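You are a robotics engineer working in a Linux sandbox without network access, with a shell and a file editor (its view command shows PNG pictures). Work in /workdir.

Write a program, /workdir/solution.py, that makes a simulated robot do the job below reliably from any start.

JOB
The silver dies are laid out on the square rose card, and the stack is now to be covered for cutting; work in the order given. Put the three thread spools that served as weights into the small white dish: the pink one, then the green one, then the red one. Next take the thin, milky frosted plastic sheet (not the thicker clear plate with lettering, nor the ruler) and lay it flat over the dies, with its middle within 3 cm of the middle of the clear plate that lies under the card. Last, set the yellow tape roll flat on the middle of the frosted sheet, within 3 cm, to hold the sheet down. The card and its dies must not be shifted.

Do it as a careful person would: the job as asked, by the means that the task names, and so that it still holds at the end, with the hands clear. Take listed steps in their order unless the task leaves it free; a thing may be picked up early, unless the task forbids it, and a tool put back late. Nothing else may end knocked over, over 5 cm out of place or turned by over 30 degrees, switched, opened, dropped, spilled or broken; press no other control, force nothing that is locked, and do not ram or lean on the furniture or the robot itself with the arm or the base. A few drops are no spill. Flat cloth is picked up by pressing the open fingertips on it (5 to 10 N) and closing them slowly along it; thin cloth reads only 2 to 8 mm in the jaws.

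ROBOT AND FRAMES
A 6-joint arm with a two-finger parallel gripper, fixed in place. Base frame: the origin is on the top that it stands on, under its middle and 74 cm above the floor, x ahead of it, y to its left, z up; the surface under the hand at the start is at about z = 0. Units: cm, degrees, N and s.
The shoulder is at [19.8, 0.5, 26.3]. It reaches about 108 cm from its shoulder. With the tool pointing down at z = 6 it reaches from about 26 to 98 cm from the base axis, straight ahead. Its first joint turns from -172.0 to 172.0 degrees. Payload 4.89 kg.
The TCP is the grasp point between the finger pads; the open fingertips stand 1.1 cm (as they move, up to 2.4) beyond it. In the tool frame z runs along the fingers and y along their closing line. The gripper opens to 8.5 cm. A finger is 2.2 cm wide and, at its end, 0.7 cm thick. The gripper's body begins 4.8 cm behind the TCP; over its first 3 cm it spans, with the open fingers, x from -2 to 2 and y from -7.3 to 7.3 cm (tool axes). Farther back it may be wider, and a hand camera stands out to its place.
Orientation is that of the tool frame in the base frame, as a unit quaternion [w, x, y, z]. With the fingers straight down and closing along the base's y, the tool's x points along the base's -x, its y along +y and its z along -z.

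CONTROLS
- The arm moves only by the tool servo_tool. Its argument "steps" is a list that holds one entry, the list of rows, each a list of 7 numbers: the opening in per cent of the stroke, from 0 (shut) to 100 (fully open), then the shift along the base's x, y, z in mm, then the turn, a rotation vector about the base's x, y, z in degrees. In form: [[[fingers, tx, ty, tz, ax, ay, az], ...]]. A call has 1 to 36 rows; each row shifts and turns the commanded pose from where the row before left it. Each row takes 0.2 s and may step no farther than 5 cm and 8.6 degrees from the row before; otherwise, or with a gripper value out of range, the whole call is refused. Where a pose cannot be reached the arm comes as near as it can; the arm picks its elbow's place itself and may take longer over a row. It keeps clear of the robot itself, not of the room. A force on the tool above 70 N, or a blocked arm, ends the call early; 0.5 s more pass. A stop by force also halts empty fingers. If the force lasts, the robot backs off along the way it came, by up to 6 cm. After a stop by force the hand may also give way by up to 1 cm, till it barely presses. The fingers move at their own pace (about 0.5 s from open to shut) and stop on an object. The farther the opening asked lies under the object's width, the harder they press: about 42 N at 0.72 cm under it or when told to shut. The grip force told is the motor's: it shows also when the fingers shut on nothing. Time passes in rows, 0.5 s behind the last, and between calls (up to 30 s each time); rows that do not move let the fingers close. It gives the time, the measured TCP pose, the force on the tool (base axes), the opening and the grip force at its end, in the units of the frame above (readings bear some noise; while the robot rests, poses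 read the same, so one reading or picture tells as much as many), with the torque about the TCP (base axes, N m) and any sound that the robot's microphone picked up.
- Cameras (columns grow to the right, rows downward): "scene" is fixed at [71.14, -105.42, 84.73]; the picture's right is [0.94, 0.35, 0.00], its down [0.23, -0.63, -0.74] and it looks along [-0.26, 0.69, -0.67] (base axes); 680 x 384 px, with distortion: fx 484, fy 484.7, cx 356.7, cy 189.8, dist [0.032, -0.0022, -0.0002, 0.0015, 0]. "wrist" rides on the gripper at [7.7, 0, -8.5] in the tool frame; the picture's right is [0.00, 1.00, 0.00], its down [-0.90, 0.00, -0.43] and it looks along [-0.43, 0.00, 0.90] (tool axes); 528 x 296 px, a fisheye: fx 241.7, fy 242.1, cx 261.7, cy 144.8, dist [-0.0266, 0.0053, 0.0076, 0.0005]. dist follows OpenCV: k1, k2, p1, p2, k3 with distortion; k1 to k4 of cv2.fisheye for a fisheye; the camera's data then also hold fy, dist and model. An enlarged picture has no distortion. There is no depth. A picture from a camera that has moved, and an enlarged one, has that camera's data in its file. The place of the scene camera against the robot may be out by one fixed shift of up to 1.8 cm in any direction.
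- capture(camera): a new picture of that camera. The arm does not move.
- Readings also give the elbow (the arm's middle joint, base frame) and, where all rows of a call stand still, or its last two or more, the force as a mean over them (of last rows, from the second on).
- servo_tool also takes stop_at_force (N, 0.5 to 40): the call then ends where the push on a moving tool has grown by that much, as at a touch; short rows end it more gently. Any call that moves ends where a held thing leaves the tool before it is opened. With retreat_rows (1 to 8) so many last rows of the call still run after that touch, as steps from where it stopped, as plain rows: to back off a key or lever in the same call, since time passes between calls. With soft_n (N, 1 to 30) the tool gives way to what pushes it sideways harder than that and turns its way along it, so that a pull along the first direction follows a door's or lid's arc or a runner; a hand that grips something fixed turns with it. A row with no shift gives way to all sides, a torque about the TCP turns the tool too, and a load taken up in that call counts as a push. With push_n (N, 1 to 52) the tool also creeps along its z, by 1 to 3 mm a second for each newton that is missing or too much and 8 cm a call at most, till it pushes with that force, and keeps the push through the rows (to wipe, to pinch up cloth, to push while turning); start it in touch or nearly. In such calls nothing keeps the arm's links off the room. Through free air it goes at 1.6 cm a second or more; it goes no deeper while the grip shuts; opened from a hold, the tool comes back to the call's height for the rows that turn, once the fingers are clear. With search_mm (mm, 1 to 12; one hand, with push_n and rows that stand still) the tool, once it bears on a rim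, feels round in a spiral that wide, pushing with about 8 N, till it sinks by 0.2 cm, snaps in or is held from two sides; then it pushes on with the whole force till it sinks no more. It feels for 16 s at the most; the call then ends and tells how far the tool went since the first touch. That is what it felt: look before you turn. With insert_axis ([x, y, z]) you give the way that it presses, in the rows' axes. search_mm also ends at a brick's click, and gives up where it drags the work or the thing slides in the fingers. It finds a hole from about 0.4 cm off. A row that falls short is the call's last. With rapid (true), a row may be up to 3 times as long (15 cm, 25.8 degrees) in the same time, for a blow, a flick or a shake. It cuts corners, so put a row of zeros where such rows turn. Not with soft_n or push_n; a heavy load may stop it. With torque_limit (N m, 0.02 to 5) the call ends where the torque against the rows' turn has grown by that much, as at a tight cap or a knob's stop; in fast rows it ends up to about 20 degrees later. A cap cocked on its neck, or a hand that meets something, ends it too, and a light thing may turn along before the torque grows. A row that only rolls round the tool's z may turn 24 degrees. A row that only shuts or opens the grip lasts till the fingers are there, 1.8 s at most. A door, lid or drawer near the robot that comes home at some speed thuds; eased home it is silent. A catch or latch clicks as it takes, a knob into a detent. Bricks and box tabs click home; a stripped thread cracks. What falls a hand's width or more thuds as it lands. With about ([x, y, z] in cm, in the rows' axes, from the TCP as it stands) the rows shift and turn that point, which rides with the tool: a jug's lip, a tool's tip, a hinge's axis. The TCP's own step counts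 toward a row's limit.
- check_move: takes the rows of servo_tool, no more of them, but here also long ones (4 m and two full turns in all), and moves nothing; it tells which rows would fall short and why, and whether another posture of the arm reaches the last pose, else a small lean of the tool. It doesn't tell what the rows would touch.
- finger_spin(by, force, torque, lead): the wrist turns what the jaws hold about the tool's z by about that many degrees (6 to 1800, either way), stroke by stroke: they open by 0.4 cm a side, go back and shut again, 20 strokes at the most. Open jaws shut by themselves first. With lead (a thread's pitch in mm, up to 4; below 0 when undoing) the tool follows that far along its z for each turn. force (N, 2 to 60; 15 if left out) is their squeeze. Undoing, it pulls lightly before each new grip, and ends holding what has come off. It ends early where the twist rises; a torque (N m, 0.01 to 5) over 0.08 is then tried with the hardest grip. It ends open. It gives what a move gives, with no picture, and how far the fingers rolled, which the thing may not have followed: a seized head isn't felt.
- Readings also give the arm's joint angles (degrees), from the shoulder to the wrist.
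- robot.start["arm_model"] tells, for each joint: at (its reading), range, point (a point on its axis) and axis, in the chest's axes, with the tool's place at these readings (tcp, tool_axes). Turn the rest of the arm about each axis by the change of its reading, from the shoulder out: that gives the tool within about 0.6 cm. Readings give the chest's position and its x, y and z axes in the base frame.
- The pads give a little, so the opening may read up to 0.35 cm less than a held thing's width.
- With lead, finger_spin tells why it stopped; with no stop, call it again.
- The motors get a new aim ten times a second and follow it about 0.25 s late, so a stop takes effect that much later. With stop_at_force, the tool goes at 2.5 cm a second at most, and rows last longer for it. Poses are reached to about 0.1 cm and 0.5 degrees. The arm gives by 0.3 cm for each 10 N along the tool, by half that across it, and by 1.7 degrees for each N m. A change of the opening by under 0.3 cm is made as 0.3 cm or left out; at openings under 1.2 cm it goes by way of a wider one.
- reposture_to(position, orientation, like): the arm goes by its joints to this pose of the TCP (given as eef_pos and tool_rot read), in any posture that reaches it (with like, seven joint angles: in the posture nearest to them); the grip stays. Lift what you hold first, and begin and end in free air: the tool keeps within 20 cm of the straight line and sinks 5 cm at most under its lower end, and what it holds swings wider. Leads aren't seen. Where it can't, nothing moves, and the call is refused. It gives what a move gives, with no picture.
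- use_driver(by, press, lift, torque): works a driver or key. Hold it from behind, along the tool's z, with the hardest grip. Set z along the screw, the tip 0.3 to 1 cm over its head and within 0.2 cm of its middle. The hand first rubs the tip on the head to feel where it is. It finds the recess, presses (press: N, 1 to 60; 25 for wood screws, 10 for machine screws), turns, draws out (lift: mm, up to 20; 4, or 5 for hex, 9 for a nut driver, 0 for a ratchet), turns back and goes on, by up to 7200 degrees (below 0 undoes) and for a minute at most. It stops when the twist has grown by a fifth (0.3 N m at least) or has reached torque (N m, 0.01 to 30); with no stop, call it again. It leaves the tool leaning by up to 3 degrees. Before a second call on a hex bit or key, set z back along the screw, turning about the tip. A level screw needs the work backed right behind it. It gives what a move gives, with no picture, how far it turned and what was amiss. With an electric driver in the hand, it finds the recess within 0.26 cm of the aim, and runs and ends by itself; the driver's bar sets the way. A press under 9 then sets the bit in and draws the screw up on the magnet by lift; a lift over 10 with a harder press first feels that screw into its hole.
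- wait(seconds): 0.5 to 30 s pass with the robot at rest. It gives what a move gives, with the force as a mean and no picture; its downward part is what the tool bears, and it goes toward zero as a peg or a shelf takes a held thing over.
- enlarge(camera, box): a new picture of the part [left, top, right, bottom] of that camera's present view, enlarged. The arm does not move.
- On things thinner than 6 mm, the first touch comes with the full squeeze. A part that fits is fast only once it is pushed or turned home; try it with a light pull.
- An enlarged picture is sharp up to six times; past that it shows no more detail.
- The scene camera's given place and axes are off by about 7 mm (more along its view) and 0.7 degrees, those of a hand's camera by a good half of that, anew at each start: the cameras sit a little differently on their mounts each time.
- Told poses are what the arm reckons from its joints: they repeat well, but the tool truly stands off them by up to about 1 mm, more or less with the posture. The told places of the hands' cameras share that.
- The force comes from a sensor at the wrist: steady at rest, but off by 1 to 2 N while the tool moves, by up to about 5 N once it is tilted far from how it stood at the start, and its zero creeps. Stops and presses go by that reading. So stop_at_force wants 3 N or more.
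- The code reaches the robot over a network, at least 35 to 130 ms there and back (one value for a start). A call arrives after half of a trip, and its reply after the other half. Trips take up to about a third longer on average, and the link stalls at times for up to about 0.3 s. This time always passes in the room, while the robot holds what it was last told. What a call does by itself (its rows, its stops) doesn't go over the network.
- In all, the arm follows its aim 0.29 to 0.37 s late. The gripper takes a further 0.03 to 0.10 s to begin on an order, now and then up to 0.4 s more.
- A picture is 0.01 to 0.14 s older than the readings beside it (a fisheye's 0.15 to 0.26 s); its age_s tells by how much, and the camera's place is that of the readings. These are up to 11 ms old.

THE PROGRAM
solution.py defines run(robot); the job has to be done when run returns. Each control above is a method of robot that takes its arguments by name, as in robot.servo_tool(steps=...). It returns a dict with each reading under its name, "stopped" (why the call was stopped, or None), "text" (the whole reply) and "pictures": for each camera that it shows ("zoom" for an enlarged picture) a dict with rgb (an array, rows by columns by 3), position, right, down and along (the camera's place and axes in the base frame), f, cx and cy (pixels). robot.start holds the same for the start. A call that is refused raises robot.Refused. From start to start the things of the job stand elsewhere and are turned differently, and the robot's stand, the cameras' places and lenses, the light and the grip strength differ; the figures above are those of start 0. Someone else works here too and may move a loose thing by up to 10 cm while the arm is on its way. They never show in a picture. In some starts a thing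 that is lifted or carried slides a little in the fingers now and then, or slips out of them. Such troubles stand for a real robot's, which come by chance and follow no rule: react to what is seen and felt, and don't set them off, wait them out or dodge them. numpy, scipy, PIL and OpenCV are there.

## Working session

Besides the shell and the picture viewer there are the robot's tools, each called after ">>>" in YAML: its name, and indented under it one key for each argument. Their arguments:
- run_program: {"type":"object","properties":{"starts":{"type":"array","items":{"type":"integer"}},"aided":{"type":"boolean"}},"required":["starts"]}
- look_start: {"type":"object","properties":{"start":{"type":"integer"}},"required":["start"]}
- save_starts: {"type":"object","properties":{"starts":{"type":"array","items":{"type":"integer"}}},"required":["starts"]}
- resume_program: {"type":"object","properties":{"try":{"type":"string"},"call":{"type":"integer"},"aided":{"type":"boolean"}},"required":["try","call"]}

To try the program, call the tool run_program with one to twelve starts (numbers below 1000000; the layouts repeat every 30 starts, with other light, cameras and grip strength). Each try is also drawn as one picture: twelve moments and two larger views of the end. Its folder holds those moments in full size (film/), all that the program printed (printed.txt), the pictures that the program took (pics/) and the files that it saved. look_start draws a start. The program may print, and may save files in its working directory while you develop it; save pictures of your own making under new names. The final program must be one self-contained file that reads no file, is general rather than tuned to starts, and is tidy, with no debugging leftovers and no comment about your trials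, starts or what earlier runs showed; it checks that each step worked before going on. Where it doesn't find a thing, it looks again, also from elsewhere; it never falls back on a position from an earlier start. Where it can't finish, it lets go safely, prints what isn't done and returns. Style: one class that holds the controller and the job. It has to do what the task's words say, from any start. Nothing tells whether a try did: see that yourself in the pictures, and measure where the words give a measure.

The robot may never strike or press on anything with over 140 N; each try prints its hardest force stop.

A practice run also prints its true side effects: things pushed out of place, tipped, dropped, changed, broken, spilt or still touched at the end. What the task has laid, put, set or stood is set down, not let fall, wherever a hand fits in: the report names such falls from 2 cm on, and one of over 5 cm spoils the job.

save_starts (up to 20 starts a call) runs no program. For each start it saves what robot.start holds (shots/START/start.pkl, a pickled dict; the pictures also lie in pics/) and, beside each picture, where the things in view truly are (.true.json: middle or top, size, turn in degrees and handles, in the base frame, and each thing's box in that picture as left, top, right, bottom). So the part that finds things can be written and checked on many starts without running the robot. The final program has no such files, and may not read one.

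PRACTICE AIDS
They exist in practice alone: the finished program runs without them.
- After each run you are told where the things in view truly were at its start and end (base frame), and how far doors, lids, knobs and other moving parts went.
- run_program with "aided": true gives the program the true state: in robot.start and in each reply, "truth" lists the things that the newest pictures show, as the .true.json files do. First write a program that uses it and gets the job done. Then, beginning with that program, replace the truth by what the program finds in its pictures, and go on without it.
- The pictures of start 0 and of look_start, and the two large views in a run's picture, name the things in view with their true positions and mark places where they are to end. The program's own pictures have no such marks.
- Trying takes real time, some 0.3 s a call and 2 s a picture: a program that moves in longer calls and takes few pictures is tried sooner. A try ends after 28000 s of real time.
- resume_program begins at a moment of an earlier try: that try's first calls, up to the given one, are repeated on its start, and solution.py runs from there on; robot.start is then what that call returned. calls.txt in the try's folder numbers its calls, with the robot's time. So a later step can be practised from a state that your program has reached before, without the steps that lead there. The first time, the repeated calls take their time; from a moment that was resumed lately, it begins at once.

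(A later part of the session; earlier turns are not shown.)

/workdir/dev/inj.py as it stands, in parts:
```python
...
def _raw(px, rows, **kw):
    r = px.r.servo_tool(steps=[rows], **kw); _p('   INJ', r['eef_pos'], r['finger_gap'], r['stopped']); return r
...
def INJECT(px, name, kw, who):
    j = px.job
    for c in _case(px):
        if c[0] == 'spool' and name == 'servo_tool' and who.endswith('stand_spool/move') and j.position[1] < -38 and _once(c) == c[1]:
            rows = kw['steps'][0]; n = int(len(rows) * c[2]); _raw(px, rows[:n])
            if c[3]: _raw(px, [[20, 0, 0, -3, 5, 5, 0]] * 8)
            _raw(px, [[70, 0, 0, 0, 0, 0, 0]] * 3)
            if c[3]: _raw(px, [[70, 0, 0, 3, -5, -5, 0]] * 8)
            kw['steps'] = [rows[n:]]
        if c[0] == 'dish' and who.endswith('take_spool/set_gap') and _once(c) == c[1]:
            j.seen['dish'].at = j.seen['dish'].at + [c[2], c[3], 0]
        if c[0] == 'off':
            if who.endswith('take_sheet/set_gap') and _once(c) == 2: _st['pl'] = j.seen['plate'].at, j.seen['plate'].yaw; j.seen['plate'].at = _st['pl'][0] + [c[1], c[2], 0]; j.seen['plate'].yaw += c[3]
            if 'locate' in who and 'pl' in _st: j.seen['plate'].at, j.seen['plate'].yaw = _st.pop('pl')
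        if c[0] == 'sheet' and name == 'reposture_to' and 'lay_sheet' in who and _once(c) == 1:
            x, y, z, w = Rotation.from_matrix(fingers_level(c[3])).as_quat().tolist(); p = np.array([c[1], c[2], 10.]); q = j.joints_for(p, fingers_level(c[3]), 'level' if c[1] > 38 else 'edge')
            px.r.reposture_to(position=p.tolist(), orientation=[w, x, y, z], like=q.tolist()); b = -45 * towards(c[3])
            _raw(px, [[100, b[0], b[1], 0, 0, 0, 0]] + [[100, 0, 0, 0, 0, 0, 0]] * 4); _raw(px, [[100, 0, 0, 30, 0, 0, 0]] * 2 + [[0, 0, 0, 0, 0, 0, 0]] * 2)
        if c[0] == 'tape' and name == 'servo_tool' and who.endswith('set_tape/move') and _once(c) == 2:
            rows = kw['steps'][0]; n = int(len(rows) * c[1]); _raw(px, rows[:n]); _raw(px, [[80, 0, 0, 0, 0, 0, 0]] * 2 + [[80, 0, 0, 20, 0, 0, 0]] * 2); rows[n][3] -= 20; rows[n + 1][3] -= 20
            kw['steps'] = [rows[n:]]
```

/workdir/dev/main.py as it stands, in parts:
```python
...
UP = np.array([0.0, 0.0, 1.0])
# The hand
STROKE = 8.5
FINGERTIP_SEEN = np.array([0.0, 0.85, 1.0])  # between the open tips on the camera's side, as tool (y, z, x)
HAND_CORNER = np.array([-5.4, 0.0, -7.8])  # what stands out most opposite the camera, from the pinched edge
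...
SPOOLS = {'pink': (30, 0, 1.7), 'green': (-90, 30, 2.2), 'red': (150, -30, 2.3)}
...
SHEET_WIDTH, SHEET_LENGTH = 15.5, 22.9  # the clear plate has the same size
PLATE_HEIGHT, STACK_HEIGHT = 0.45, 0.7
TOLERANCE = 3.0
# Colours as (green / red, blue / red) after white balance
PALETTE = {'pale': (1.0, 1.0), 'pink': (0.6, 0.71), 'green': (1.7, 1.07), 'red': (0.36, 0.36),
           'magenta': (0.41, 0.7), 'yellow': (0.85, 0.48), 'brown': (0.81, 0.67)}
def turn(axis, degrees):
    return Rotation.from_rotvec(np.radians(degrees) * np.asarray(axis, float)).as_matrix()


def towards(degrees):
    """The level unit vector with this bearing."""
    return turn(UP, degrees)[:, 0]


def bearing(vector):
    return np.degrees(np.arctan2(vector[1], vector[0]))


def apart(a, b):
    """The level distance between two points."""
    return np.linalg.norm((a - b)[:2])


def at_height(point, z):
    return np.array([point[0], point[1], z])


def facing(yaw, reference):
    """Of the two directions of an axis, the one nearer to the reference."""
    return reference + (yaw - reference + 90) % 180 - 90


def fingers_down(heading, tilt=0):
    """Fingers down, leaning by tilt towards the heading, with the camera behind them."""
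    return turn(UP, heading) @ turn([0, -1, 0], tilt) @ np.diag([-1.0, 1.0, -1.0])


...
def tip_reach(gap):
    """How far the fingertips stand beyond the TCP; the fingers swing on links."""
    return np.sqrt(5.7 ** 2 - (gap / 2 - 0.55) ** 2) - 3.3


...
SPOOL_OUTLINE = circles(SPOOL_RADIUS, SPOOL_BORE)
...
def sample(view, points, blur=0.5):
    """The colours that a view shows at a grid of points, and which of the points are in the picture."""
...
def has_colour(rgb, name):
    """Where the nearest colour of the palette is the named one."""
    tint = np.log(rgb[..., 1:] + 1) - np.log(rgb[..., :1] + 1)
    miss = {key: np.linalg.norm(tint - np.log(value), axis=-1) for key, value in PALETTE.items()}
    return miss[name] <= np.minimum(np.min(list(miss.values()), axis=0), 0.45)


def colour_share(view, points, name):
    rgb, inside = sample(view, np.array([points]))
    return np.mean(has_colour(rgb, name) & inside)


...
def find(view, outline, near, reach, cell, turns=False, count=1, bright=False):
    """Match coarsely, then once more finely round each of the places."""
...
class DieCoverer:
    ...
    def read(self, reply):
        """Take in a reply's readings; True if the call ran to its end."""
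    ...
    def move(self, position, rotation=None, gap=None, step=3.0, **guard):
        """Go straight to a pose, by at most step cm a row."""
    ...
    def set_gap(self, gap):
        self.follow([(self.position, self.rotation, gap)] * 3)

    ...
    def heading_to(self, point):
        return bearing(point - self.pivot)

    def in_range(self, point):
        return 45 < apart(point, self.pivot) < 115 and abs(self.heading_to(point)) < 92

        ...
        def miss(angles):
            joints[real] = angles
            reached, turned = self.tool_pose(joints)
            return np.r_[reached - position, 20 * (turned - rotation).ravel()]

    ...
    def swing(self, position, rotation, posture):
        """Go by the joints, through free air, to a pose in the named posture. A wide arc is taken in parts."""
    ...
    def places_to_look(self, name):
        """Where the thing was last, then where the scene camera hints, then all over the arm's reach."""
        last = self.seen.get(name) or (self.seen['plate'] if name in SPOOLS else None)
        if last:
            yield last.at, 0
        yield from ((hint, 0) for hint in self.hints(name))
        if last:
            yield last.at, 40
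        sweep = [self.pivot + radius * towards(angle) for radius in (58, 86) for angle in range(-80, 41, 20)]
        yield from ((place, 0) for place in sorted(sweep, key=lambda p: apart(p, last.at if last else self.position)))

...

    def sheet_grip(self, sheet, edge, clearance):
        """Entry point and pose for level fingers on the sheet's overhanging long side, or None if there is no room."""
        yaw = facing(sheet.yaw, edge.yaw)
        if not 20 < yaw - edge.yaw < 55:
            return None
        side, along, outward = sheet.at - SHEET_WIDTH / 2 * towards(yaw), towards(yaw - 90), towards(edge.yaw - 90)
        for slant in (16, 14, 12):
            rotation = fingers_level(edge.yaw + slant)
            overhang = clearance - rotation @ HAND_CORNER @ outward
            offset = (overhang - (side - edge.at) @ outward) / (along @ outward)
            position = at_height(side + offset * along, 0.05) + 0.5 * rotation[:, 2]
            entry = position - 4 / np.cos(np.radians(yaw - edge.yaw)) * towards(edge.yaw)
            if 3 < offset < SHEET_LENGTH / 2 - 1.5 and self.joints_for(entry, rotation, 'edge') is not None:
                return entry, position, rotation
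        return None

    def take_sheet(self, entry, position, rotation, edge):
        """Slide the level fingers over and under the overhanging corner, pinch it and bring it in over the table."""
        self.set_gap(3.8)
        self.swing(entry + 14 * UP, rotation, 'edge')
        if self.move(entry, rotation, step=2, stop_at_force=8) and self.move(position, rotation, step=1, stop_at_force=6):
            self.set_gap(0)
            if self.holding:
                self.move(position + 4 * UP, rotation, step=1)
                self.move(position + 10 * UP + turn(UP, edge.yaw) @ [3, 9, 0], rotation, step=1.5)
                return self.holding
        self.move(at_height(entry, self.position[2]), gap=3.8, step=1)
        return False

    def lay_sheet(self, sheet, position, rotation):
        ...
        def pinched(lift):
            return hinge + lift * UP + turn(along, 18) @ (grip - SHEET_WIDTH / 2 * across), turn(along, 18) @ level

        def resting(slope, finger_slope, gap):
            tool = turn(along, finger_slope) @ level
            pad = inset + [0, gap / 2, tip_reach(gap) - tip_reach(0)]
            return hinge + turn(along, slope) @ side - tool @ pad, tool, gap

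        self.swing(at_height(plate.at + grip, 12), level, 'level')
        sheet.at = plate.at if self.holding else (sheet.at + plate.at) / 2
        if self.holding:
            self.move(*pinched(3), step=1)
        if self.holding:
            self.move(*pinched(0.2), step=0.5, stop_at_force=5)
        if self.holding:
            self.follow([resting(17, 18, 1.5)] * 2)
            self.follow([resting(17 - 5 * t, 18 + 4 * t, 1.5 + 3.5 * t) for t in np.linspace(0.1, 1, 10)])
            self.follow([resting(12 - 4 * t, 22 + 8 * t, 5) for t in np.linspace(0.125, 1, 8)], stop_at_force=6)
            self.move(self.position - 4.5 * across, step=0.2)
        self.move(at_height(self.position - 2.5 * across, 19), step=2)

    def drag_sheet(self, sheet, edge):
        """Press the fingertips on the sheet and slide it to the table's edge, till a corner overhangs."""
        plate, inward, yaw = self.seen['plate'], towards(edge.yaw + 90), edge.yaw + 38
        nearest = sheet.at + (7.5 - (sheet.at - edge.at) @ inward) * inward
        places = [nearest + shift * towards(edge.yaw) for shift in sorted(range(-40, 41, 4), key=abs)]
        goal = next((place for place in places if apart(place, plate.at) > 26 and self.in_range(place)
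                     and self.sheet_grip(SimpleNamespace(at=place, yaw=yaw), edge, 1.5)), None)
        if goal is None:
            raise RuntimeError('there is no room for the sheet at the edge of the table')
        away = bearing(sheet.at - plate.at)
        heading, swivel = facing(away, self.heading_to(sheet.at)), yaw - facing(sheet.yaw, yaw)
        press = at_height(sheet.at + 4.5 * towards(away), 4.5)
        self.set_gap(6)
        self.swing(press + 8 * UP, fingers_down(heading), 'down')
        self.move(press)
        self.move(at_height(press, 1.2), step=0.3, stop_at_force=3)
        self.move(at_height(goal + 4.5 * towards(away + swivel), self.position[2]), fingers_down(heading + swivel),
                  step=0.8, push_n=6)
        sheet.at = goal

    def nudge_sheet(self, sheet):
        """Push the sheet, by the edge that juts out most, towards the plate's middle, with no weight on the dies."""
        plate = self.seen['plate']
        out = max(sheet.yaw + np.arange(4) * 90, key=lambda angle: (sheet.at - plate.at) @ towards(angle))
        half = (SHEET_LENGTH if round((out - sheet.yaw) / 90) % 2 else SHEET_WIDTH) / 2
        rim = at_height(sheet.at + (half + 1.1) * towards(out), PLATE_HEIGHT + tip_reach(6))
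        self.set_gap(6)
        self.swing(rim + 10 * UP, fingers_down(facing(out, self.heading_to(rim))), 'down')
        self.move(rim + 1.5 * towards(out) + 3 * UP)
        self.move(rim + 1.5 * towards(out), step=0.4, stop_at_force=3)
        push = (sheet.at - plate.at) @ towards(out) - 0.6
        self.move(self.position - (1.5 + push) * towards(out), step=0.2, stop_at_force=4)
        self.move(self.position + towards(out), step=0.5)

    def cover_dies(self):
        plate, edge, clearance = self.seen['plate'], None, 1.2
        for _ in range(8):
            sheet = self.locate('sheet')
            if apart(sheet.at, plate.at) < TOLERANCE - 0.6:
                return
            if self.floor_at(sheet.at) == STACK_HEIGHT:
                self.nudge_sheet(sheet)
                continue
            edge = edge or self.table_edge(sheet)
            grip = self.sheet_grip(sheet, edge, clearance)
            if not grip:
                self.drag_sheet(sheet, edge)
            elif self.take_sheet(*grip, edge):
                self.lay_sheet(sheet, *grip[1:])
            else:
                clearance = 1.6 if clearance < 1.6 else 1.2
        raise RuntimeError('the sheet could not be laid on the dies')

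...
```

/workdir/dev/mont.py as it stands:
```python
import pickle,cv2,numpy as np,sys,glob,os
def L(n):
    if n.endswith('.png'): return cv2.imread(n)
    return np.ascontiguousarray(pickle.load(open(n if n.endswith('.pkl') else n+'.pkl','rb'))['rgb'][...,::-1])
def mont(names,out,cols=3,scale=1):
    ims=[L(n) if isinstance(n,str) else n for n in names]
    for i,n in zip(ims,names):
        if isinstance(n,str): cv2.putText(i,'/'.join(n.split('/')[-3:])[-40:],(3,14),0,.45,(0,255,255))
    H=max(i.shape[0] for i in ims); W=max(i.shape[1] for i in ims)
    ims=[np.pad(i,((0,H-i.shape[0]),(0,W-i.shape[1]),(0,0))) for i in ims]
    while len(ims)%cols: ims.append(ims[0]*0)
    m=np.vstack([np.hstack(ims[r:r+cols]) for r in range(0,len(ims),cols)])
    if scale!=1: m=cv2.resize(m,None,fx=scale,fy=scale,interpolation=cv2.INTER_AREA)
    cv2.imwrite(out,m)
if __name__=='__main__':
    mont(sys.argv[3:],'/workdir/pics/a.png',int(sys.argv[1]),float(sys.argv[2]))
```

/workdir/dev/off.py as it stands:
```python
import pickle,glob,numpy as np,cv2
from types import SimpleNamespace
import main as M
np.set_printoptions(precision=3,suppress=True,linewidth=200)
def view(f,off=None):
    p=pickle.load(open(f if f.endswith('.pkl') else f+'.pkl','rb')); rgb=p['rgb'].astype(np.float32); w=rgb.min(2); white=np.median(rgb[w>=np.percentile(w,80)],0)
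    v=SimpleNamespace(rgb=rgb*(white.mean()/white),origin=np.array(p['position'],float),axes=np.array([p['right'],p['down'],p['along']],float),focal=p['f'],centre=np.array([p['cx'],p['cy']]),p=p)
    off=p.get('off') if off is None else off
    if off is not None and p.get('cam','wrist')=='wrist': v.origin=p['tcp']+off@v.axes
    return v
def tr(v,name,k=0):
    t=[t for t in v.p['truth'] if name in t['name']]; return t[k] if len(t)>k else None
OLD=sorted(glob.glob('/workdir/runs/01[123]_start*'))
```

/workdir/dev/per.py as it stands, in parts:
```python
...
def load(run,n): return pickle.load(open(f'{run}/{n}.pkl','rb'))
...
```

>>> run_program:
  starts: [30,35,36,40]
  aided: true

```text
start 30: the program ran to its end; ended at 285 s after 167 calls; force stops 0; side effects: none; picture: runs/020_start30/film.png
truly, at the start (base frame, cm): thread spool middle [62.7, -48.3, 2.8], turned 0.0 degrees; small white dish middle [66.6, -3.5, 1.8], turned -75.0 degrees; thread spool middle [69.1, -50.7, 2.8], turned 0.0 degrees; thread spool middle [66.3, -41.0, 2.8], turned 0.0 degrees; frosted plastic shim middle [22.6, -61.0, 0.0], turned 38.0 degrees; stack of plate, topper and dies top [64.9, -48.2, 0.7], turned -1.0 degrees; washi tape roll middle [88.3, -35.8, 0.8], turned 122.0 degrees; clear grid ruler middle [27.6, -36.5, 0.1], turned 113.0 degrees; blue ball stylus middle [50.8, -20.6, 0.5], turned 3.0 degrees; double rose die middle [60.7, -42.2, 0.6], turned -2.0 degrees; brown non-stick liner middle [61.6, -47.6, 0.0], turned 0.0 degrees; pink silicone mat middle [63.7, -44.2, 0.1], turned 0.0 degrees; rose spray die middle [62.9, -48.0, 0.6], turned -2.0 degrees
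truly, at the end (base frame, cm): thread spool middle [68.1, -2.6, 2.9], turned 50.0 degrees; small white dish middle [66.6, -3.5, 1.8], turned -75.0 degrees; thread spool middle [66.5, -5.0, 2.9], turned 68.0 degrees; thread spool middle [65.2, -2.5, 2.9], turned 1.0 degrees; frosted plastic shim middle [65.5, -48.0, 0.7], turned -2.0 degrees; stack of plate, topper and dies top [64.9, -48.2, 0.7], turned -1.0 degrees; washi tape roll middle [65.7, -47.9, 1.5], turned 124.0 degrees; pink rose topper card middle [64.9, -46.1, 0.6], turned -2.0 degrees; rose spray die middle [62.8, -48.1, 0.6], turned -2.0 degrees; scored cutting plate middle [64.9, -48.2, 0.4], turned -1.0 degrees; rosebud die middle [69.0, -45.8, 0.6], turned -2.0 degrees; pink silicone mat middle [63.7, -44.2, 0.1], turned 0.0 degrees; single rose die middle [66.5, -40.9, 0.6], turned -2.0 degrees; brown non-stick liner middle [61.6, -47.6, 0.0], turned 0.0 degrees; rose and bud die middle [68.8, -50.6, 0.6], turned -2.0 degrees; double rose die middle [59.1, -42.1, 0.6], turned 3.0 degrees
Done.

start 35: the program ran to its end; ended at 288 s after 172 calls; force stops 0; side effects: none; picture: runs/020_start35/film.png
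truly, at the start (base frame, cm): thread spool middle [62.7, -48.3, 2.8], turned 0.0 degrees; small white dish middle [64.0, -5.5, 1.8], turned 114.0 degrees; thread spool middle [69.1, -50.7, 2.8], turned 0.0 degrees; thread spool middle [66.3, -41.0, 2.8], turned 0.0 degrees; frosted plastic shim middle [22.6, -61.0, 0.0], turned 38.0 degrees; stack of plate, topper and dies top [64.9, -48.2, 0.7], turned -1.0 degrees; washi tape roll middle [93.5, -41.4, 0.8], turned 31.0 degrees; clear grid ruler middle [27.6, -36.5, 0.1], turned 113.0 degrees; blue ball stylus middle [50.8, -20.6, 0.5], turned 3.0 degrees; double rose die middle [60.7, -42.2, 0.6], turned -2.0 degrees; brown non-stick liner middle [61.6, -47.6, 0.0], turned 0.0 degrees; pink silicone mat middle [63.7, -44.2, 0.1], turned 0.0 degrees; rose spray die middle [62.9, -48.0, 0.6], turned -2.0 degrees; single rose die middle [66.4, -41.0, 0.6], turned -2.0 degrees; pink rose topper card middle [64.9, -46.1, 0.6], turned -2.0 degrees; scored cutting plate middle [64.9, -48.2, 0.4], turned -1.0 degrees
truly, at the end (base frame, cm): thread spool middle [65.6, -4.9, 2.9], turned 35.0 degrees; small white dish middle [64.0, -5.5, 1.8], turned 114.0 degrees; thread spool middle [63.9, -7.2, 2.9], turned 53.0 degrees; thread spool middle [62.6, -4.7, 2.9], turned -1.0 degrees; frosted plastic shim middle [64.5, -49.3, 0.7], turned 12.0 degrees; stack of plate, topper and dies top [64.9, -48.2, 0.7], turned -1.0 degrees; washi tape roll middle [64.5, -49.5, 1.5], turned 31.0 degrees; rose spray die middle [62.9, -48.0, 0.6], turned -2.0 degrees; pink rose topper card middle [64.9, -46.1, 0.6], turned -2.0 degrees; scored cutting plate middle [64.9, -48.2, 0.4], turned -1.0 degrees; brown non-stick liner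 middle [61.5, -47.6, 0.0], turned 0.0 degrees; pink silicone mat middle [63.7, -44.2, 0.1], turned 0.0 degrees; double rose die middle [60.7, -42.2, 0.6], turned -2.0 degrees; rose and bud die middle [68.9, -50.2, 0.6], turned -3.0 degrees; rosebud die middle [69.7, -45.8, 0.6], turned -2.0 degrees; single rose die middle [66.5, -40.9, 0.6], turned -3.0 degrees
Done.

start 36: the program ran to its end; ended at 150 s after 110 calls; force stops 0; side effects: thread spool was let fall 4 cm into its place; picture: runs/020_start36/film.png
truly, at the start (base frame, cm): thread spool middle [62.7, -48.3, 2.8], turned 0.0 degrees; small white dish middle [75.2, -17.4, 1.8], turned 87.0 degrees; thread spool middle [69.1, -50.7, 2.8], turned 0.0 degrees; thread spool middle [66.3, -41.0, 2.8], turned 0.0 degrees; frosted plastic shim middle [22.6, -61.0, 0.0], turned 38.0 degrees; stack of plate, topper and dies top [64.9, -48.2, 0.7], turned -1.0 degrees; washi tape roll middle [93.0, -34.7, 0.8], turned 11.0 degrees; clear grid ruler middle [27.6, -36.5, 0.1], turned 113.0 degrees; blue ball stylus middle [50.8, -20.6, 0.5], turned 3.0 degrees; double rose die middle [60.7, -42.2, 0.6], turned -2.0 degrees; brown non-stick liner middle [61.6, -47.6, 0.0], turned 0.0 degrees; pink silicone mat middle [63.7, -44.2, 0.1], turned 0.0 degrees; rose spray die middle [62.9, -48.0, 0.6], turned -2.0 degrees
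truly, at the end (base frame, cm): thread spool middle [76.9, -17.0, 2.9], turned 31.0 degrees; small white dish middle [75.2, -17.4, 1.8], turned 87.0 degrees; thread spool middle [74.9, -18.9, 2.9], turned 55.0 degrees; thread spool middle [66.8, -32.6, 2.4], turned -7.0 degrees; frosted plastic shim middle [22.6, -61.0, 0.0], turned 38.0 degrees; stack of plate, topper and dies top [64.9, -48.2, 0.7], turned -1.0 degrees; washi tape roll middle [93.0, -34.7, 0.8], turned 11.0 degrees; smooth top plate middle [-5.5, -58.5, 0.2], turned 89.0 degrees
Not done: putting the spools into the dish, laying the sheet on the dies, setting the tape roll on the sheet, the last check (the red spool is not to be found).

start 40: the program ran to its end; ended at 311 s after 180 calls; force stops 0; side effects: none; picture: runs/020_start40/film.png
truly, at the start (base frame, cm): thread spool middle [62.7, -48.3, 2.8], turned 0.0 degrees; small white dish middle [84.6, -8.9, 1.8], turned 67.0 degrees; thread spool middle [69.1, -50.7, 2.8], turned 0.0 degrees; thread spool middle [66.3, -41.0, 2.8], turned 0.0 degrees; frosted plastic shim middle [22.6, -61.0, 0.0], turned 38.0 degrees; stack of plate, topper and dies top [64.9, -48.2, 0.7], turned -1.0 degrees; washi tape roll middle [90.9, -51.5, 0.8], turned -39.0 degrees; clear grid ruler middle [27.6, -36.5, 0.1], turned 113.0 degrees; blue ball stylus middle [50.8, -20.6, 0.5], turned 3.0 degrees; double rose die middle [60.7, -42.2, 0.6], turned -2.0 degrees
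truly, at the end (base frame, cm): thread spool middle [86.6, -8.2, 2.9], turned 29.0 degrees; small white dish middle [85.0, -8.8, 1.8], turned 70.0 degrees; thread spool middle [84.9, -10.5, 2.9], turned 67.0 degrees; thread spool middle [83.8, -7.9, 2.9], turned -3.0 degrees; frosted plastic shim middle [38.6, -59.2, 0.2], turned 55.0 degrees; stack of plate, topper and dies top [65.0, -48.3, 0.7], turned -1.0 degrees; washi tape roll middle [90.9, -51.5, 0.8], turned -39.0 degrees; clear grid ruler middle [23.3, -37.9, 0.1], turned 97.0 degrees; brown non-stick liner middle [61.6, -47.6, 0.0], turned 0.0 degrees; rose spray die middle [62.9, -48.1, 0.6], turned -2.0 degrees; double rose die middle [60.7, -42.3, 0.6], turned -2.0 degrees; scored cutting plate middle [65.0, -48.3, 0.4], turned -1.0 degrees; pink silicone mat middle [63.8, -44.3, 0.1], turned 0.0 degrees; pink rose topper card middle [64.9, -46.2, 0.6], turned -2.0 degrees; rose and bud die middle [68.9, -50.7, 0.6], turned -2.0 degrees; single rose die middle [66.4, -41.1, 0.6], turned -2.0 degrees
Not done: laying the sheet on the dies, setting the tape roll on the sheet, the last check (the sheet could not be laid on the dies).
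```

```bash
cd /workdir/runs && sed -n '/INJ/,$p' 020_start36/log.txt | grep -v PIC | cut -c1-170 | sed -n '1,44p'
```

```text
   INJ [68.62, -34.57, 11.46] 2.75 None
   INJ [68.53, -34.51, 9.38] 2.75 None
   INJ [68.54, -34.51, 9.4] 5.98 None
   INJ [68.56, -34.52, 11.8] 5.98 None
60 clear_spools/stand_spool/move 88.7 p [74.93, -17.34, 12.34] F [-1.0, 0.0, -0.7] gap 1.67 
      SPOOLS [([76.9, -17.0, 2.9], 0), ([74.9, -18.9, 2.9], 0), ([66.8, -32.6, 2.4], 0)]
61 spools_in_dish/locate/look/rise/move 89.8 p [74.92, -17.32, 15.96] F [-0.7, 0.5, -0.7] gap 1.67 
62 clear_spools/spools_in_dish/locate/look/set_gap 91.5 p [74.92, -17.33, 15.97] F [-0.8, 0.2, -0.9] gap 8.53 
63 clear_spools/spools_in_dish/locate/look/swing 93.1 p [67.36, -15.53, 27.05] F [-0.3, -0.2, -1.3] gap 8.53 
      find 5.6 [ 75.06 -17.46]0:0.58 [ 74.04 -15.48]0:0.17 [ 74.56 -19.74]0:0.13
   see dish [(array([ 75.06, -17.46,   3.45]), 0.0, 0.58)]
      find 1.4 [ 74.72 -18.97]0:0.87 [ 76.8  -17.05]0:0.86 [ 77.58 -16.38]0:0.16 [ 74.21 -17.99]0:0.15
65 clear_spools/take_spool/locate/look/swing 94.3 p [67.18, -15.42, 27.03] F [-0.9, -0.3, -0.7] gap 8.53 
      find 1.4 [ 74.79 -18.98]0:0.86 [ 76.86 -17.07]0:0.85 [ 77.76 -16.58]0:0.16 [ 72.91 -18.51]0:0.10
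   see red []
68 clear_spools/take_spool/locate/look/swing 96.8 p [67.75, -20.8, 27.0] F [-0.5, 0.2, -0.9] gap 8.53 
      find 1.4 [ 76.88 -17.11]0:0.85 [ 74.79 -19.02]0:0.83 [ 77.64 -16.43]0:0.15 [ 74.25 -18.12]0:0.15
   see red []
70 clear_spools/take_spool/locate/look/swing 98.8 p [52.95, -17.07, 27.05] F [0.0, 0.2, -0.7] gap 8.53 
      find 1.4 [ 75.42 -19.08]0:0.73 [ 66.86 -32.81]0:0.69 [ 71.59 -18.56]0:0.15 [ 64.43 -30.89]0:0.13
   see red []
72 clear_spools/take_spool/locate/look/swing 101.0 p [79.32, -26.61, 27.04] F [-0.6, 0.4, -0.8] gap 8.53 
      find 1.4 [ 77.03 -16.93]0:0.90 [ 74.91 -18.89]0:0.89 [ 91.32 -33.92]0:0.44 [ 90.4 -33.5]0:0.18
   see red []
74 clear_spools/take_spool/locate/look/swing 103.4 p [55.95, 0.05, 27.01] F [-0.1, 0.1, -0.1] gap 8.53 
      find 1.4 [ 71.55 -12.79]0:0.19 [ 71.86 -13.42]0:0.19 [72.7  13.36]0:0.14 [ 69.31 -14.6 ]0:0.13
   see red []
76 clear_spools/take_spool/locate/look/swing 105.6 p [84.01, 0.05, 26.94] F [-0.6, -0.3, -1.1] gap 8.53 
      find 1.4 [ 99.9  -13.47]0:0.17 [ 97.19 -15.04]0:0.14 [ 97.08 -14.36]0:0.13 [102.71 -11.79]0:0.11
   see red []
78 clear_spools/take_spool/locate/look/swing 107.9 p [44.25, -32.14, 27.01] F [0.2, 0.6, 0.0] gap 8.53 
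      find 1.4 [ 62.84 -39.76]0:0.22 [ 65.71 -38.87]0:0.15 [ 63.06 -31.92]0:0.13 [ 56.43 -38.56]0:0.12
   see red []
80 clear_spools/take_spool/locate/look/swing 110.1 p [65.76, -50.14, 26.95] F [-0.1, 0.2, -0.5] gap 8.53 
      find 1.4 [ 65.98 -51.51]0:0.22 [ 59.04 -47.05]0:0.22 [ 65.25 -41.61]0:0.18 [ 68.34 -45.88]0:0.16
   see red []
82 clear_spools/take_spool/locate/look/swing 112.8 p [69.95, -12.37, 28.92] F [-0.5, 0.0, -0.5] gap 8.53 
83 clear_spools/take_spool/locate/look/swing 114.3 p [52.93, 17.09, 26.98] F [0.2, -0.2, -0.8] gap 8.53 
      find 1.4 [72.55  8.96]0:0.20 [72.42  9.8 ]0:0.15 [74.74 12.7 ]0:0.12 [73.51 12.12]0:0.12
   see red []
85 clear_spools/take_spool/locate/look/swing 117.5 p [79.27, 26.69, 27.01] F [-0.4, 0.2, 0.1] gap 8.53 
      find 1.4 [99.83 21.68]0:0.14 [99.85 21.72]0:0.13 [91.06 14.14]0:0.11 [99.91 30.44]0:0.08
   see red []
87 clear_spools/take_spool/locate/look/swing 119.6 p [66.79, -23.26, 28.94] F [-0.5, -0.4, -0.2] gap 8.53 
```

```bash
cd /workdir/runs && sed -n '/INJ/,$p' 020_start40/log.txt | grep -v -e PIC -e 'look/' | cut -c1-170 | sed -n '1,50p'
```

```text
   INJ [39.59, -56.99, 9.99] 8.51 None
   INJ [39.63, -57.03, 16.02] 0.0 None
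113 _run_code/cover_dies/lay_sheet/swing 173.2 p [57.43, -56.72, 12.0] F [3.3, 3.6, -5.1] gap 0.0 
      MOVED frosted plastic shim ([46.7, -48.9, 0.2], 2.0, 1)
114 cover_dies/lay_sheet/move 175.5 p [54.98, -56.5, 18.99] F [2.9, 3.9, -5.1] gap 0.0 
      find 11.4 [ 46.76 -48.94]2:0.86 [ 46.95 -55.96]1:0.43
      find 11.4 [ 46.76 -48.94]2:0.91 [ 46.94 -56.61]0:0.48
   see sheet [(array([ 46.76, -48.94,   0.05]), 2.0, 0.86)]
118 cover_dies/drag_sheet/set_gap 184.6 p [42.69, -53.02, 27.02] F [0.3, -0.8, -0.3] gap 6.04 
119 _run_code/cover_dies/drag_sheet/swing 186.6 p [42.25, -49.07, 12.47] F [0.8, -0.5, 0.6] gap 6.04 
120 cover_dies/drag_sheet/move 187.8 p [42.32, -49.2, 4.48] F [0.5, 0.2, 0.3] gap 6.04 
121 cover_dies/drag_sheet/move 190.6 p [42.33, -49.13, 1.97] F [0.6, -0.3, 0.6] gap 6.04 STOP stopped in row 11: the force on the tool changed by as much as was ask
122 cover_dies/drag_sheet/move 195.4 p [35.19, -63.41, 1.84] F [1.9, 2.0, 5.9] gap 6.07 
      MOVED frosted plastic shim ([38.2, -58.9, 0.2], 55.0, 1)
      MOVED clear grid ruler ([23.3, -37.9, 0.1], 97.0, 0)
      MOVED brown non-stick liner ([61.5, -47.6, 0.0], 0.0, 0)
      MOVED rose spray die ([62.8, -48.1, 0.6], -2.0, 0)
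      MOVED low-tack tape piece ([59.1, -40.6, 0.6], 0.0, 0)
      MOVED pink rose topper card ([64.8, -46.2, 0.6], -2.0, 0)
      MOVED rose and bud die ([68.8, -50.7, 0.6], -2.0, 0)
      MOVED single rose die ([66.3, -41.1, 0.6], -2.0, 0)
      find 11.4 [ 38.22 -58.94]54:0.64 [ 43.37 -62.57]55:0.27
      find 11.4 [ 38.24 -58.93]54:0.82 [ 30.75 -56.69]0:0.37
   see sheet [(array([ 38.22, -58.94,   0.05]), 54.5, 0.64)]
127 cover_dies/drag_sheet/set_gap 206.0 p [37.69, -58.94, 26.99] F [0.9, -0.2, -0.2] gap 6.04 
128 _run_code/cover_dies/drag_sheet/swing 208.6 p [34.06, -60.64, 12.48] F [0.3, -0.2, 0.9] gap 6.04 
129 cover_dies/drag_sheet/move 209.8 p [34.05, -60.61, 4.5] F [0.6, -0.4, -0.3] gap 6.04 
130 cover_dies/drag_sheet/move 212.7 p [34.08, -60.63, 1.92] F [0.8, -0.1, 1.0] gap 6.04 STOP stopped in row 12: the force on the tool changed by as much as was ask
131 cover_dies/drag_sheet/move 215.0 p [33.72, -61.07, 1.91] F [0.1, 1.5, 4.4] gap 6.07 
      MOVED frosted plastic shim ([38.3, -59.0, 0.2], 55.0, 1)
      MOVED scored cutting plate ([64.9, -48.3, 0.4], -1.0, 0)
      MOVED pink rose topper card ([64.9, -46.2, 0.6], -2.0, 0)
      find 11.4 [ 38.38 -59.06]55:0.63 [ 43.52 -62.66]55:0.27
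      find 11.4 [ 38.4  -59.05]55:0.79 [ 30.79 -56.69]0:0.36
   see sheet [(array([ 38.38, -59.06,   0.05]), 55.0, 0.63)]
136 cover_dies/drag_sheet/set_gap 224.9 p [37.3, -58.99, 27.0] F [0.3, 0.4, -0.6] gap 6.04 
137 _run_code/cover_dies/drag_sheet/swing 227.4 p [34.19, -60.74, 12.47] F [0.8, -0.4, 0.3] gap 6.04 
138 cover_dies/drag_sheet/move 228.7 p [34.29, -60.81, 4.47] F [0.5, -0.6, 0.5] gap 6.04 
139 cover_dies/drag_sheet/move 231.5 p [34.17, -60.81, 1.9] F [0.8, -0.5, 1.8] gap 6.04 STOP stopped in row 11: the force on the tool changed by as much as was ask
140 cover_dies/drag_sheet/move 233.7 p [33.83, -61.12, 1.9] F [0.6, 2.0, 5.4] gap 6.07 
      MOVED frosted plastic shim ([38.4, -59.1, 0.2], 55.0, 1)
      MOVED brown non-stick liner ([61.6, -47.6, 0.0], 0.0, 0)
      MOVED rose spray die ([62.9, -48.1, 0.6], -2.0, 0)
      find 11.4 [ 38.46 -59.17]56:0.64 [ 43.6  -62.71]56:0.27
      find 11.4 [ 38.48 -59.17]55:0.80 [ 30.81 -56.7 ]0:0.36
   see sheet [(array([ 38.46, -59.17,   0.05]), 55.5, 0.64)]
145 cover_dies/drag_sheet/set_gap 243.6 p [37.43, -58.96, 26.99] F [1.0, 0.5, -0.8] gap 6.04 
146 _run_code/cover_dies/drag_sheet/swing 246.2 p [34.31, -60.91, 12.52] F [1.0, 0.4, 0.5] gap 6.04 
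147 cover_dies/drag_sheet/move 247.4 p [34.33, -60.92, 4.44] F [0.9, -0.1, 0.1] gap 6.04 
148 cover_dies/drag_sheet/move 250.3 p [34.35, -60.94, 1.89] F [0.5, -0.1, 1.1] gap 6.04 STOP stopped in row 11: the force on the tool changed by as much as was ask
```

```bash
cd /workdir/runs && grep -h -A3 INJ 020_start35/log.txt | grep SPOOLS | head -2; grep -h -A2 INJ 020_start30/log.txt | grep SPOOLS | head -1; grep -n -e right_spool 020_start3*/log.txt | head -3; sed -n '/nudge/,$p' 020_start30/log.txt | grep -v -e PIC -e 'look/' | cut -c1-150 | head -14; cd ../dev; python3 mont.py 3 0.7 ../runs/020_start36/p071 ../runs/020_start36/p067 ../runs/020_start36/p069
```

```text
      SPOOLS [([65.6, -4.9, 2.9], 0), ([65.0, -28.1, 2.2], 1), ([66.3, -41.0, 2.8], 0)]
      SPOOLS [([64.5, -28.6, 2.2], 0), ([69.1, -50.7, 2.8], 0), ([66.3, -41.0, 2.8], 0)]
117 cover_dies/nudge_sheet/set_gap 202.6 p [66.81, -47.06, 27.01] F [0.4, 0.1, 0.3] gap 6.05 
118 _run_code/cover_dies/nudge_sheet/swing 204.2 p [77.15, -48.4, 12.28] F [-0.3, -0.4, 0.2] gap 6.05 
119 cover_dies/nudge_sheet/move 205.6 p [78.7, -48.53, 5.27] F [0.1, -0.3, 0.8] gap 6.05 
120 cover_dies/nudge_sheet/move 208.1 p [78.68, -48.43, 2.35] F [0.2, -0.7, 1.0] gap 6.05 
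121 cover_dies/nudge_sheet/move 213.3 p [74.33, -48.18, 2.33] F [0.8, -0.7, -0.5] gap 6.05 
      MOVED frosted plastic shim ([65.5, -47.9, 0.7], -2.0, 0)
      MOVED rosebud die ([69.0, -45.8, 0.6], -2.0, 0)
      MOVED rose spray die ([62.8, -48.0, 0.6], -2.0, 0)
122 cover_dies/nudge_sheet/move 214.7 p [75.25, -48.19, 2.32] F [-0.3, -0.1, 0.4] gap 6.05 
      find 11.4 [ 65.5  -47.89]178:0.90 [ 65.26 -55.11]-2:0.34
      find 11.4 [ 65.5  -47.88]178:0.91 [ 70.92 -42.14]1:0.36
   see sheet [(array([ 65.5 , -47.89,   0.75]), 177.5, 0.9)]
      MOVED double rose die ([59.0, -42.1, 0.6], 3.0, 0)
      find 2.5 [ 88.36 -35.65]0:0.79 [ 87.53 -35.38]0:0.33 [ 87.66 -35.16]0:0.31
```

View /workdir/pics/a.png

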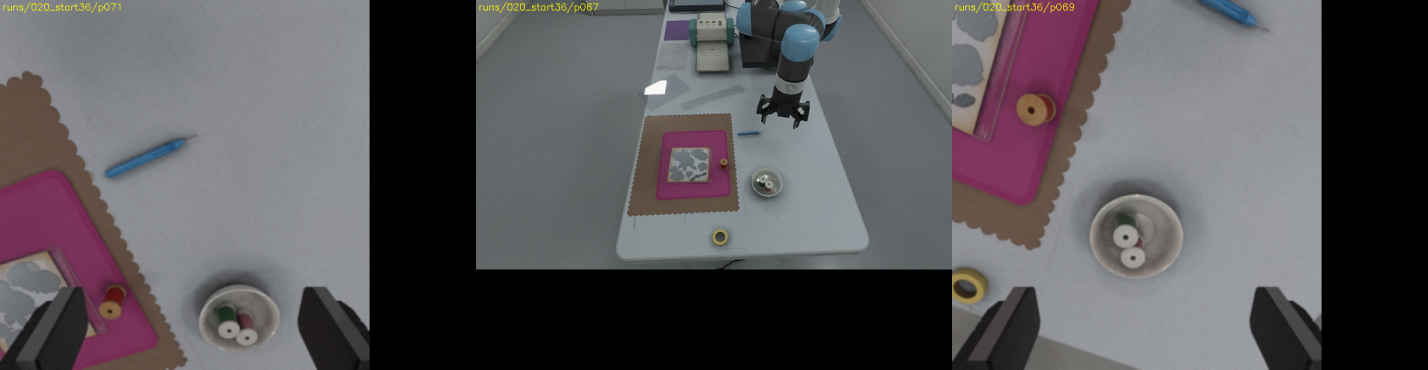

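```bash
cd /workdir/dev && cat > t_col.py <<'E'
from off import *
from main import *
def thread(view,top):
    side = bearing(view.origin - top)
    return [top + 1.2 * towards(side + a) - depth * UP for a in (-30, 0, 30) for depth in (1.8, 2.3, 2.8, 3.3)]
v=view('/workdir/runs/020_start36/p071'); top=np.array([66.86,-32.81,4.3])
rgb,ins=sample(v,np.array([thread(v,top)])); print(rgb[0].round().tolist(), colour_share(v,thread(v,top),'red'))
res={k:[] for k in SPOOLS}
for d in sorted(glob.glob('/workdir/runs/01[789]_start*')):
    for f in sorted(glob.glob(d+'/p*.pkl')):
        p=pickle.load(open(f,'rb'))
        if p['cam']=='wrist' and ('take_spool/spot' in p['who'] or 'take_spool/locate' in p['who']) and p['truth']:
            v=view(f); c0=p['seen']['plate'][0]
            for k,o in zip(SPOOLS,([-2.2,-.1],[4.2,-2.5],[1.4,7.2])):
                c=np.array([c0[0]+o[0],c0[1]+o[1],5.0]); h=find(v,SPOOL_OUTLINE,c,0.8,0.08)
                if h and h[0].score>.5 and (apart(c,p['tcp'])<1.5 or 'locate' in p['who']):
                    rgb,ins=sample(v,np.array([thread(v,h[0].at)])); m=np.median(rgb[0],0); res[k].append((*(m[1:]+1)/(m[0]+1),m[0],colour_share(v,thread(v,h[0].at),k)))
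for k in res:
    a=np.array(res[k]); print(k,len(a),np.percentile(a,[0,5,50,95,100],axis=0).T.round(2).tolist())
E
python3 t_col.py
```

```text
[[91.0, 23.0, 19.0], [87.0, 19.0, 17.0], [83.0, 19.0, 16.0], [78.0, 23.0, 18.0], [88.0, 16.0, 16.0], [86.0, 18.0, 17.0], [84.0, 16.0, 16.0], [77.0, 18.0, 15.0], [88.0, 16.0, 19.0], [85.0, 15.0, 18.0], [79.0, 12.0, 14.0], [74.0, 18.0, 16.0]] 0.08333333333333333
pink 40 [[0.59, 0.61, 0.63, 0.65, 0.66], [0.68, 0.69, 0.73, 0.77, 0.77], [77.72, 84.08, 123.95, 158.47, 183.27], [0.75, 0.75, 1.0, 1.0, 1.0]]
green 60 [[1.48, 1.52, 1.67, 1.76, 1.81], [0.98, 0.99, 1.04, 1.08, 1.11], [22.61, 26.44, 39.37, 56.86, 67.69], [0.75, 0.75, 1.0, 1.0, 1.0]]
red 80 [[0.36, 0.38, 0.4, 0.44, 0.44], [0.35, 0.37, 0.4, 0.42, 0.43], [62.18, 70.58, 100.9, 131.54, 144.02], [0.92, 1.0, 1.0, 1.0, 1.0]]
```

```bash
cd /workdir/dev && python3 - <<'E'
s=open('main.py').read()
def rep(a,b):
    global s
    assert s.count(a)==1,(s.count(a),a)
    s=s.replace(a,b)
def between(a,b,new):
    global s
    i=s.index(a); j=s.index(b,i); s=s[:i]+new+s[j:]
rep("'pink': (0.6, 0.71), 'green': (1.7, 1.07), 'red': (0.36, 0.36)","'pink': (0.6, 0.71), 'green': (1.7, 1.07), 'red': (0.33, 0.33)")
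rep("np.minimum(np.min(list(miss.values()), axis=0), 0.45)","np.min(list(miss.values()), axis=0)")
rep("for radius in (58, 86) for angle in range(-80, 41, 20)]","for radius in (54, 74, 94) for angle in np.arange(-85, 45, 1200 / radius)]")
between("    def sheet_grip(","    def take_sheet(",'''    def sheet_grip(self, sheet, edge, clearance):
        """Entry point and pose for level fingers on the sheet's overhanging long side, or None if there is no room."""
        yaw = facing(sheet.yaw, edge.yaw)
        if not -14 < yaw - edge.yaw < 48:
            return None
'''+s[s.index("        side, along, outward = sheet.at"):s.index("    def take_sheet(")])
between("    def drag_sheet(","    def cover_dies(",'''    def drag_sheet(self, sheet, edge):
        """Press the fingertips on the sheet and slide it to the table's edge, till a corner overhangs."""
        plate, inward = self.seen['plate'], towards(edge.yaw + 90)
        yaw = edge.yaw + np.clip(facing(sheet.yaw - edge.yaw, 17), 0, 35)
        corner = SHEET_WIDTH / 2 * towards(yaw + 180) + SHEET_LENGTH / 2 * towards(yaw - 90)
        nearest = sheet.at - ((sheet.at + corner - edge.at) @ inward + 7) * inward
        places = [nearest + shift * towards(edge.yaw) for shift in sorted(range(-40, 41, 2), key=abs)]
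        goal = next((place for place in places if apart(place, plate.at) > 23 and self.in_range(place)
                     and self.sheet_grip(SimpleNamespace(at=place, yaw=yaw), edge, 1.6)), None)
        if goal is None:
            raise RuntimeError('there is no room for the sheet at the edge of the table')
        # Pressing behind its middle, seen from the plate, keeps the weight off the dies.
        behind = (4.5 if apart(sheet.at, plate.at) < 17 else 0) * towards(bearing(sheet.at - plate.at))
        swivel = turn(UP, yaw - facing(sheet.yaw, yaw))
        self.set_gap(7)
        self.swing(at_height(sheet.at + behind, 12), swivel.T @ fingers_down(edge.yaw - 90), 'down')
        self.move(at_height(sheet.at + behind, 4))
        self.move(at_height(sheet.at + behind, 1), step=0.3, stop_at_force=3)
        self.move(at_height(goal + swivel @ behind, self.position[2]), swivel @ self.rotation, step=0.8, push_n=8)
        sheet.at = goal

    def nudge_sheet(self, sheet):
        """Push the sheet by the edge that juts out most, with no weight on it and no farther than it has to go."""
        offset = sheet.at - self.seen['plate'].at
        side = max(range(4), key=lambda quarter: offset @ towards(sheet.yaw + 90 * quarter))
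        out, half = towards(sheet.yaw + 90 * side), (SHEET_WIDTH, SHEET_LENGTH)[side % 2] / 2
        touch = at_height(sheet.at + (half + FINGER_WIDTH / 2) * out, PLATE_HEIGHT + tip_reach(6))
        self.set_gap(6)
        self.swing(touch + 10 * UP, fingers_down(facing(bearing(out), self.heading_to(touch))), 'down')
        self.move(touch + 1.5 * out + 3 * UP)
        self.move(touch + 1.5 * out, step=0.4, stop_at_force=3)
        self.move(self.position - (1.5 + apart(offset, 0) - (TOLERANCE - 1)) * out, step=0.2, stop_at_force=4)
        self.move(self.position + out, step=0.5)

''')
rep("STROKE = 8.5\n","STROKE, FINGER_WIDTH = 8.5, 2.2\n")
rep("if apart(sheet.at, plate.at) < TOLERANCE - 0.6:","if apart(sheet.at, plate.at) < TOLERANCE - 0.3:")
rep("""        self.swing(at_height(plate.at + grip, 12), level, 'level')
        sheet.at = plate.at if self.holding else (sheet.at + plate.at) / 2
        if self.holding:
            self.move(*pinched(3), step=1)
""","""        self.swing(*pinched(7), 'level')
        sheet.at = plate.at if self.holding else (sheet.at + plate.at) / 2
        if self.holding:
            self.move(*pinched(3), step=1)
""")
open('main.py','w').write(s)
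s=open('inj.py').read()
rep("            if c[3]: _raw(px, [[20, 0, 0, -3, 5, 5, 0]] * 8)\n","            if c[3]: _raw(px, [[20, 0, 0, -3, c[3][0], c[3][1], 0]] * 10)\n")
rep("            if c[3]: _raw(px, [[70, 0, 0, 3, -5, -5, 0]] * 8)\n","            if c[3]: _raw(px, [[70, 0, 0, 3, -c[3][0], -c[3][1], 0]] * 10)\n")
open('inj.py','w').write(s)
E
cat > cases.py <<'E'
CASES = {66.6: [('spool', 1, .36, 0), ('off', -3.0, 1, 0)],
         64.0: [('spool', 2, .6, (0, 8.4)), ('sheet', 37, -60, -4)],
         75.2: [('spool', 3, .35, (-3, 7.8)), ('sheet', 30, -62, 8), ('tape', .72)],
         84.6: [('spool', 1, .4, (-3, 7.8)), ('sheet', 46, -58, -18)]}
E
cat main.py hook.py inj.py cases.py > ../solution.py
```

```text
(no output)
```

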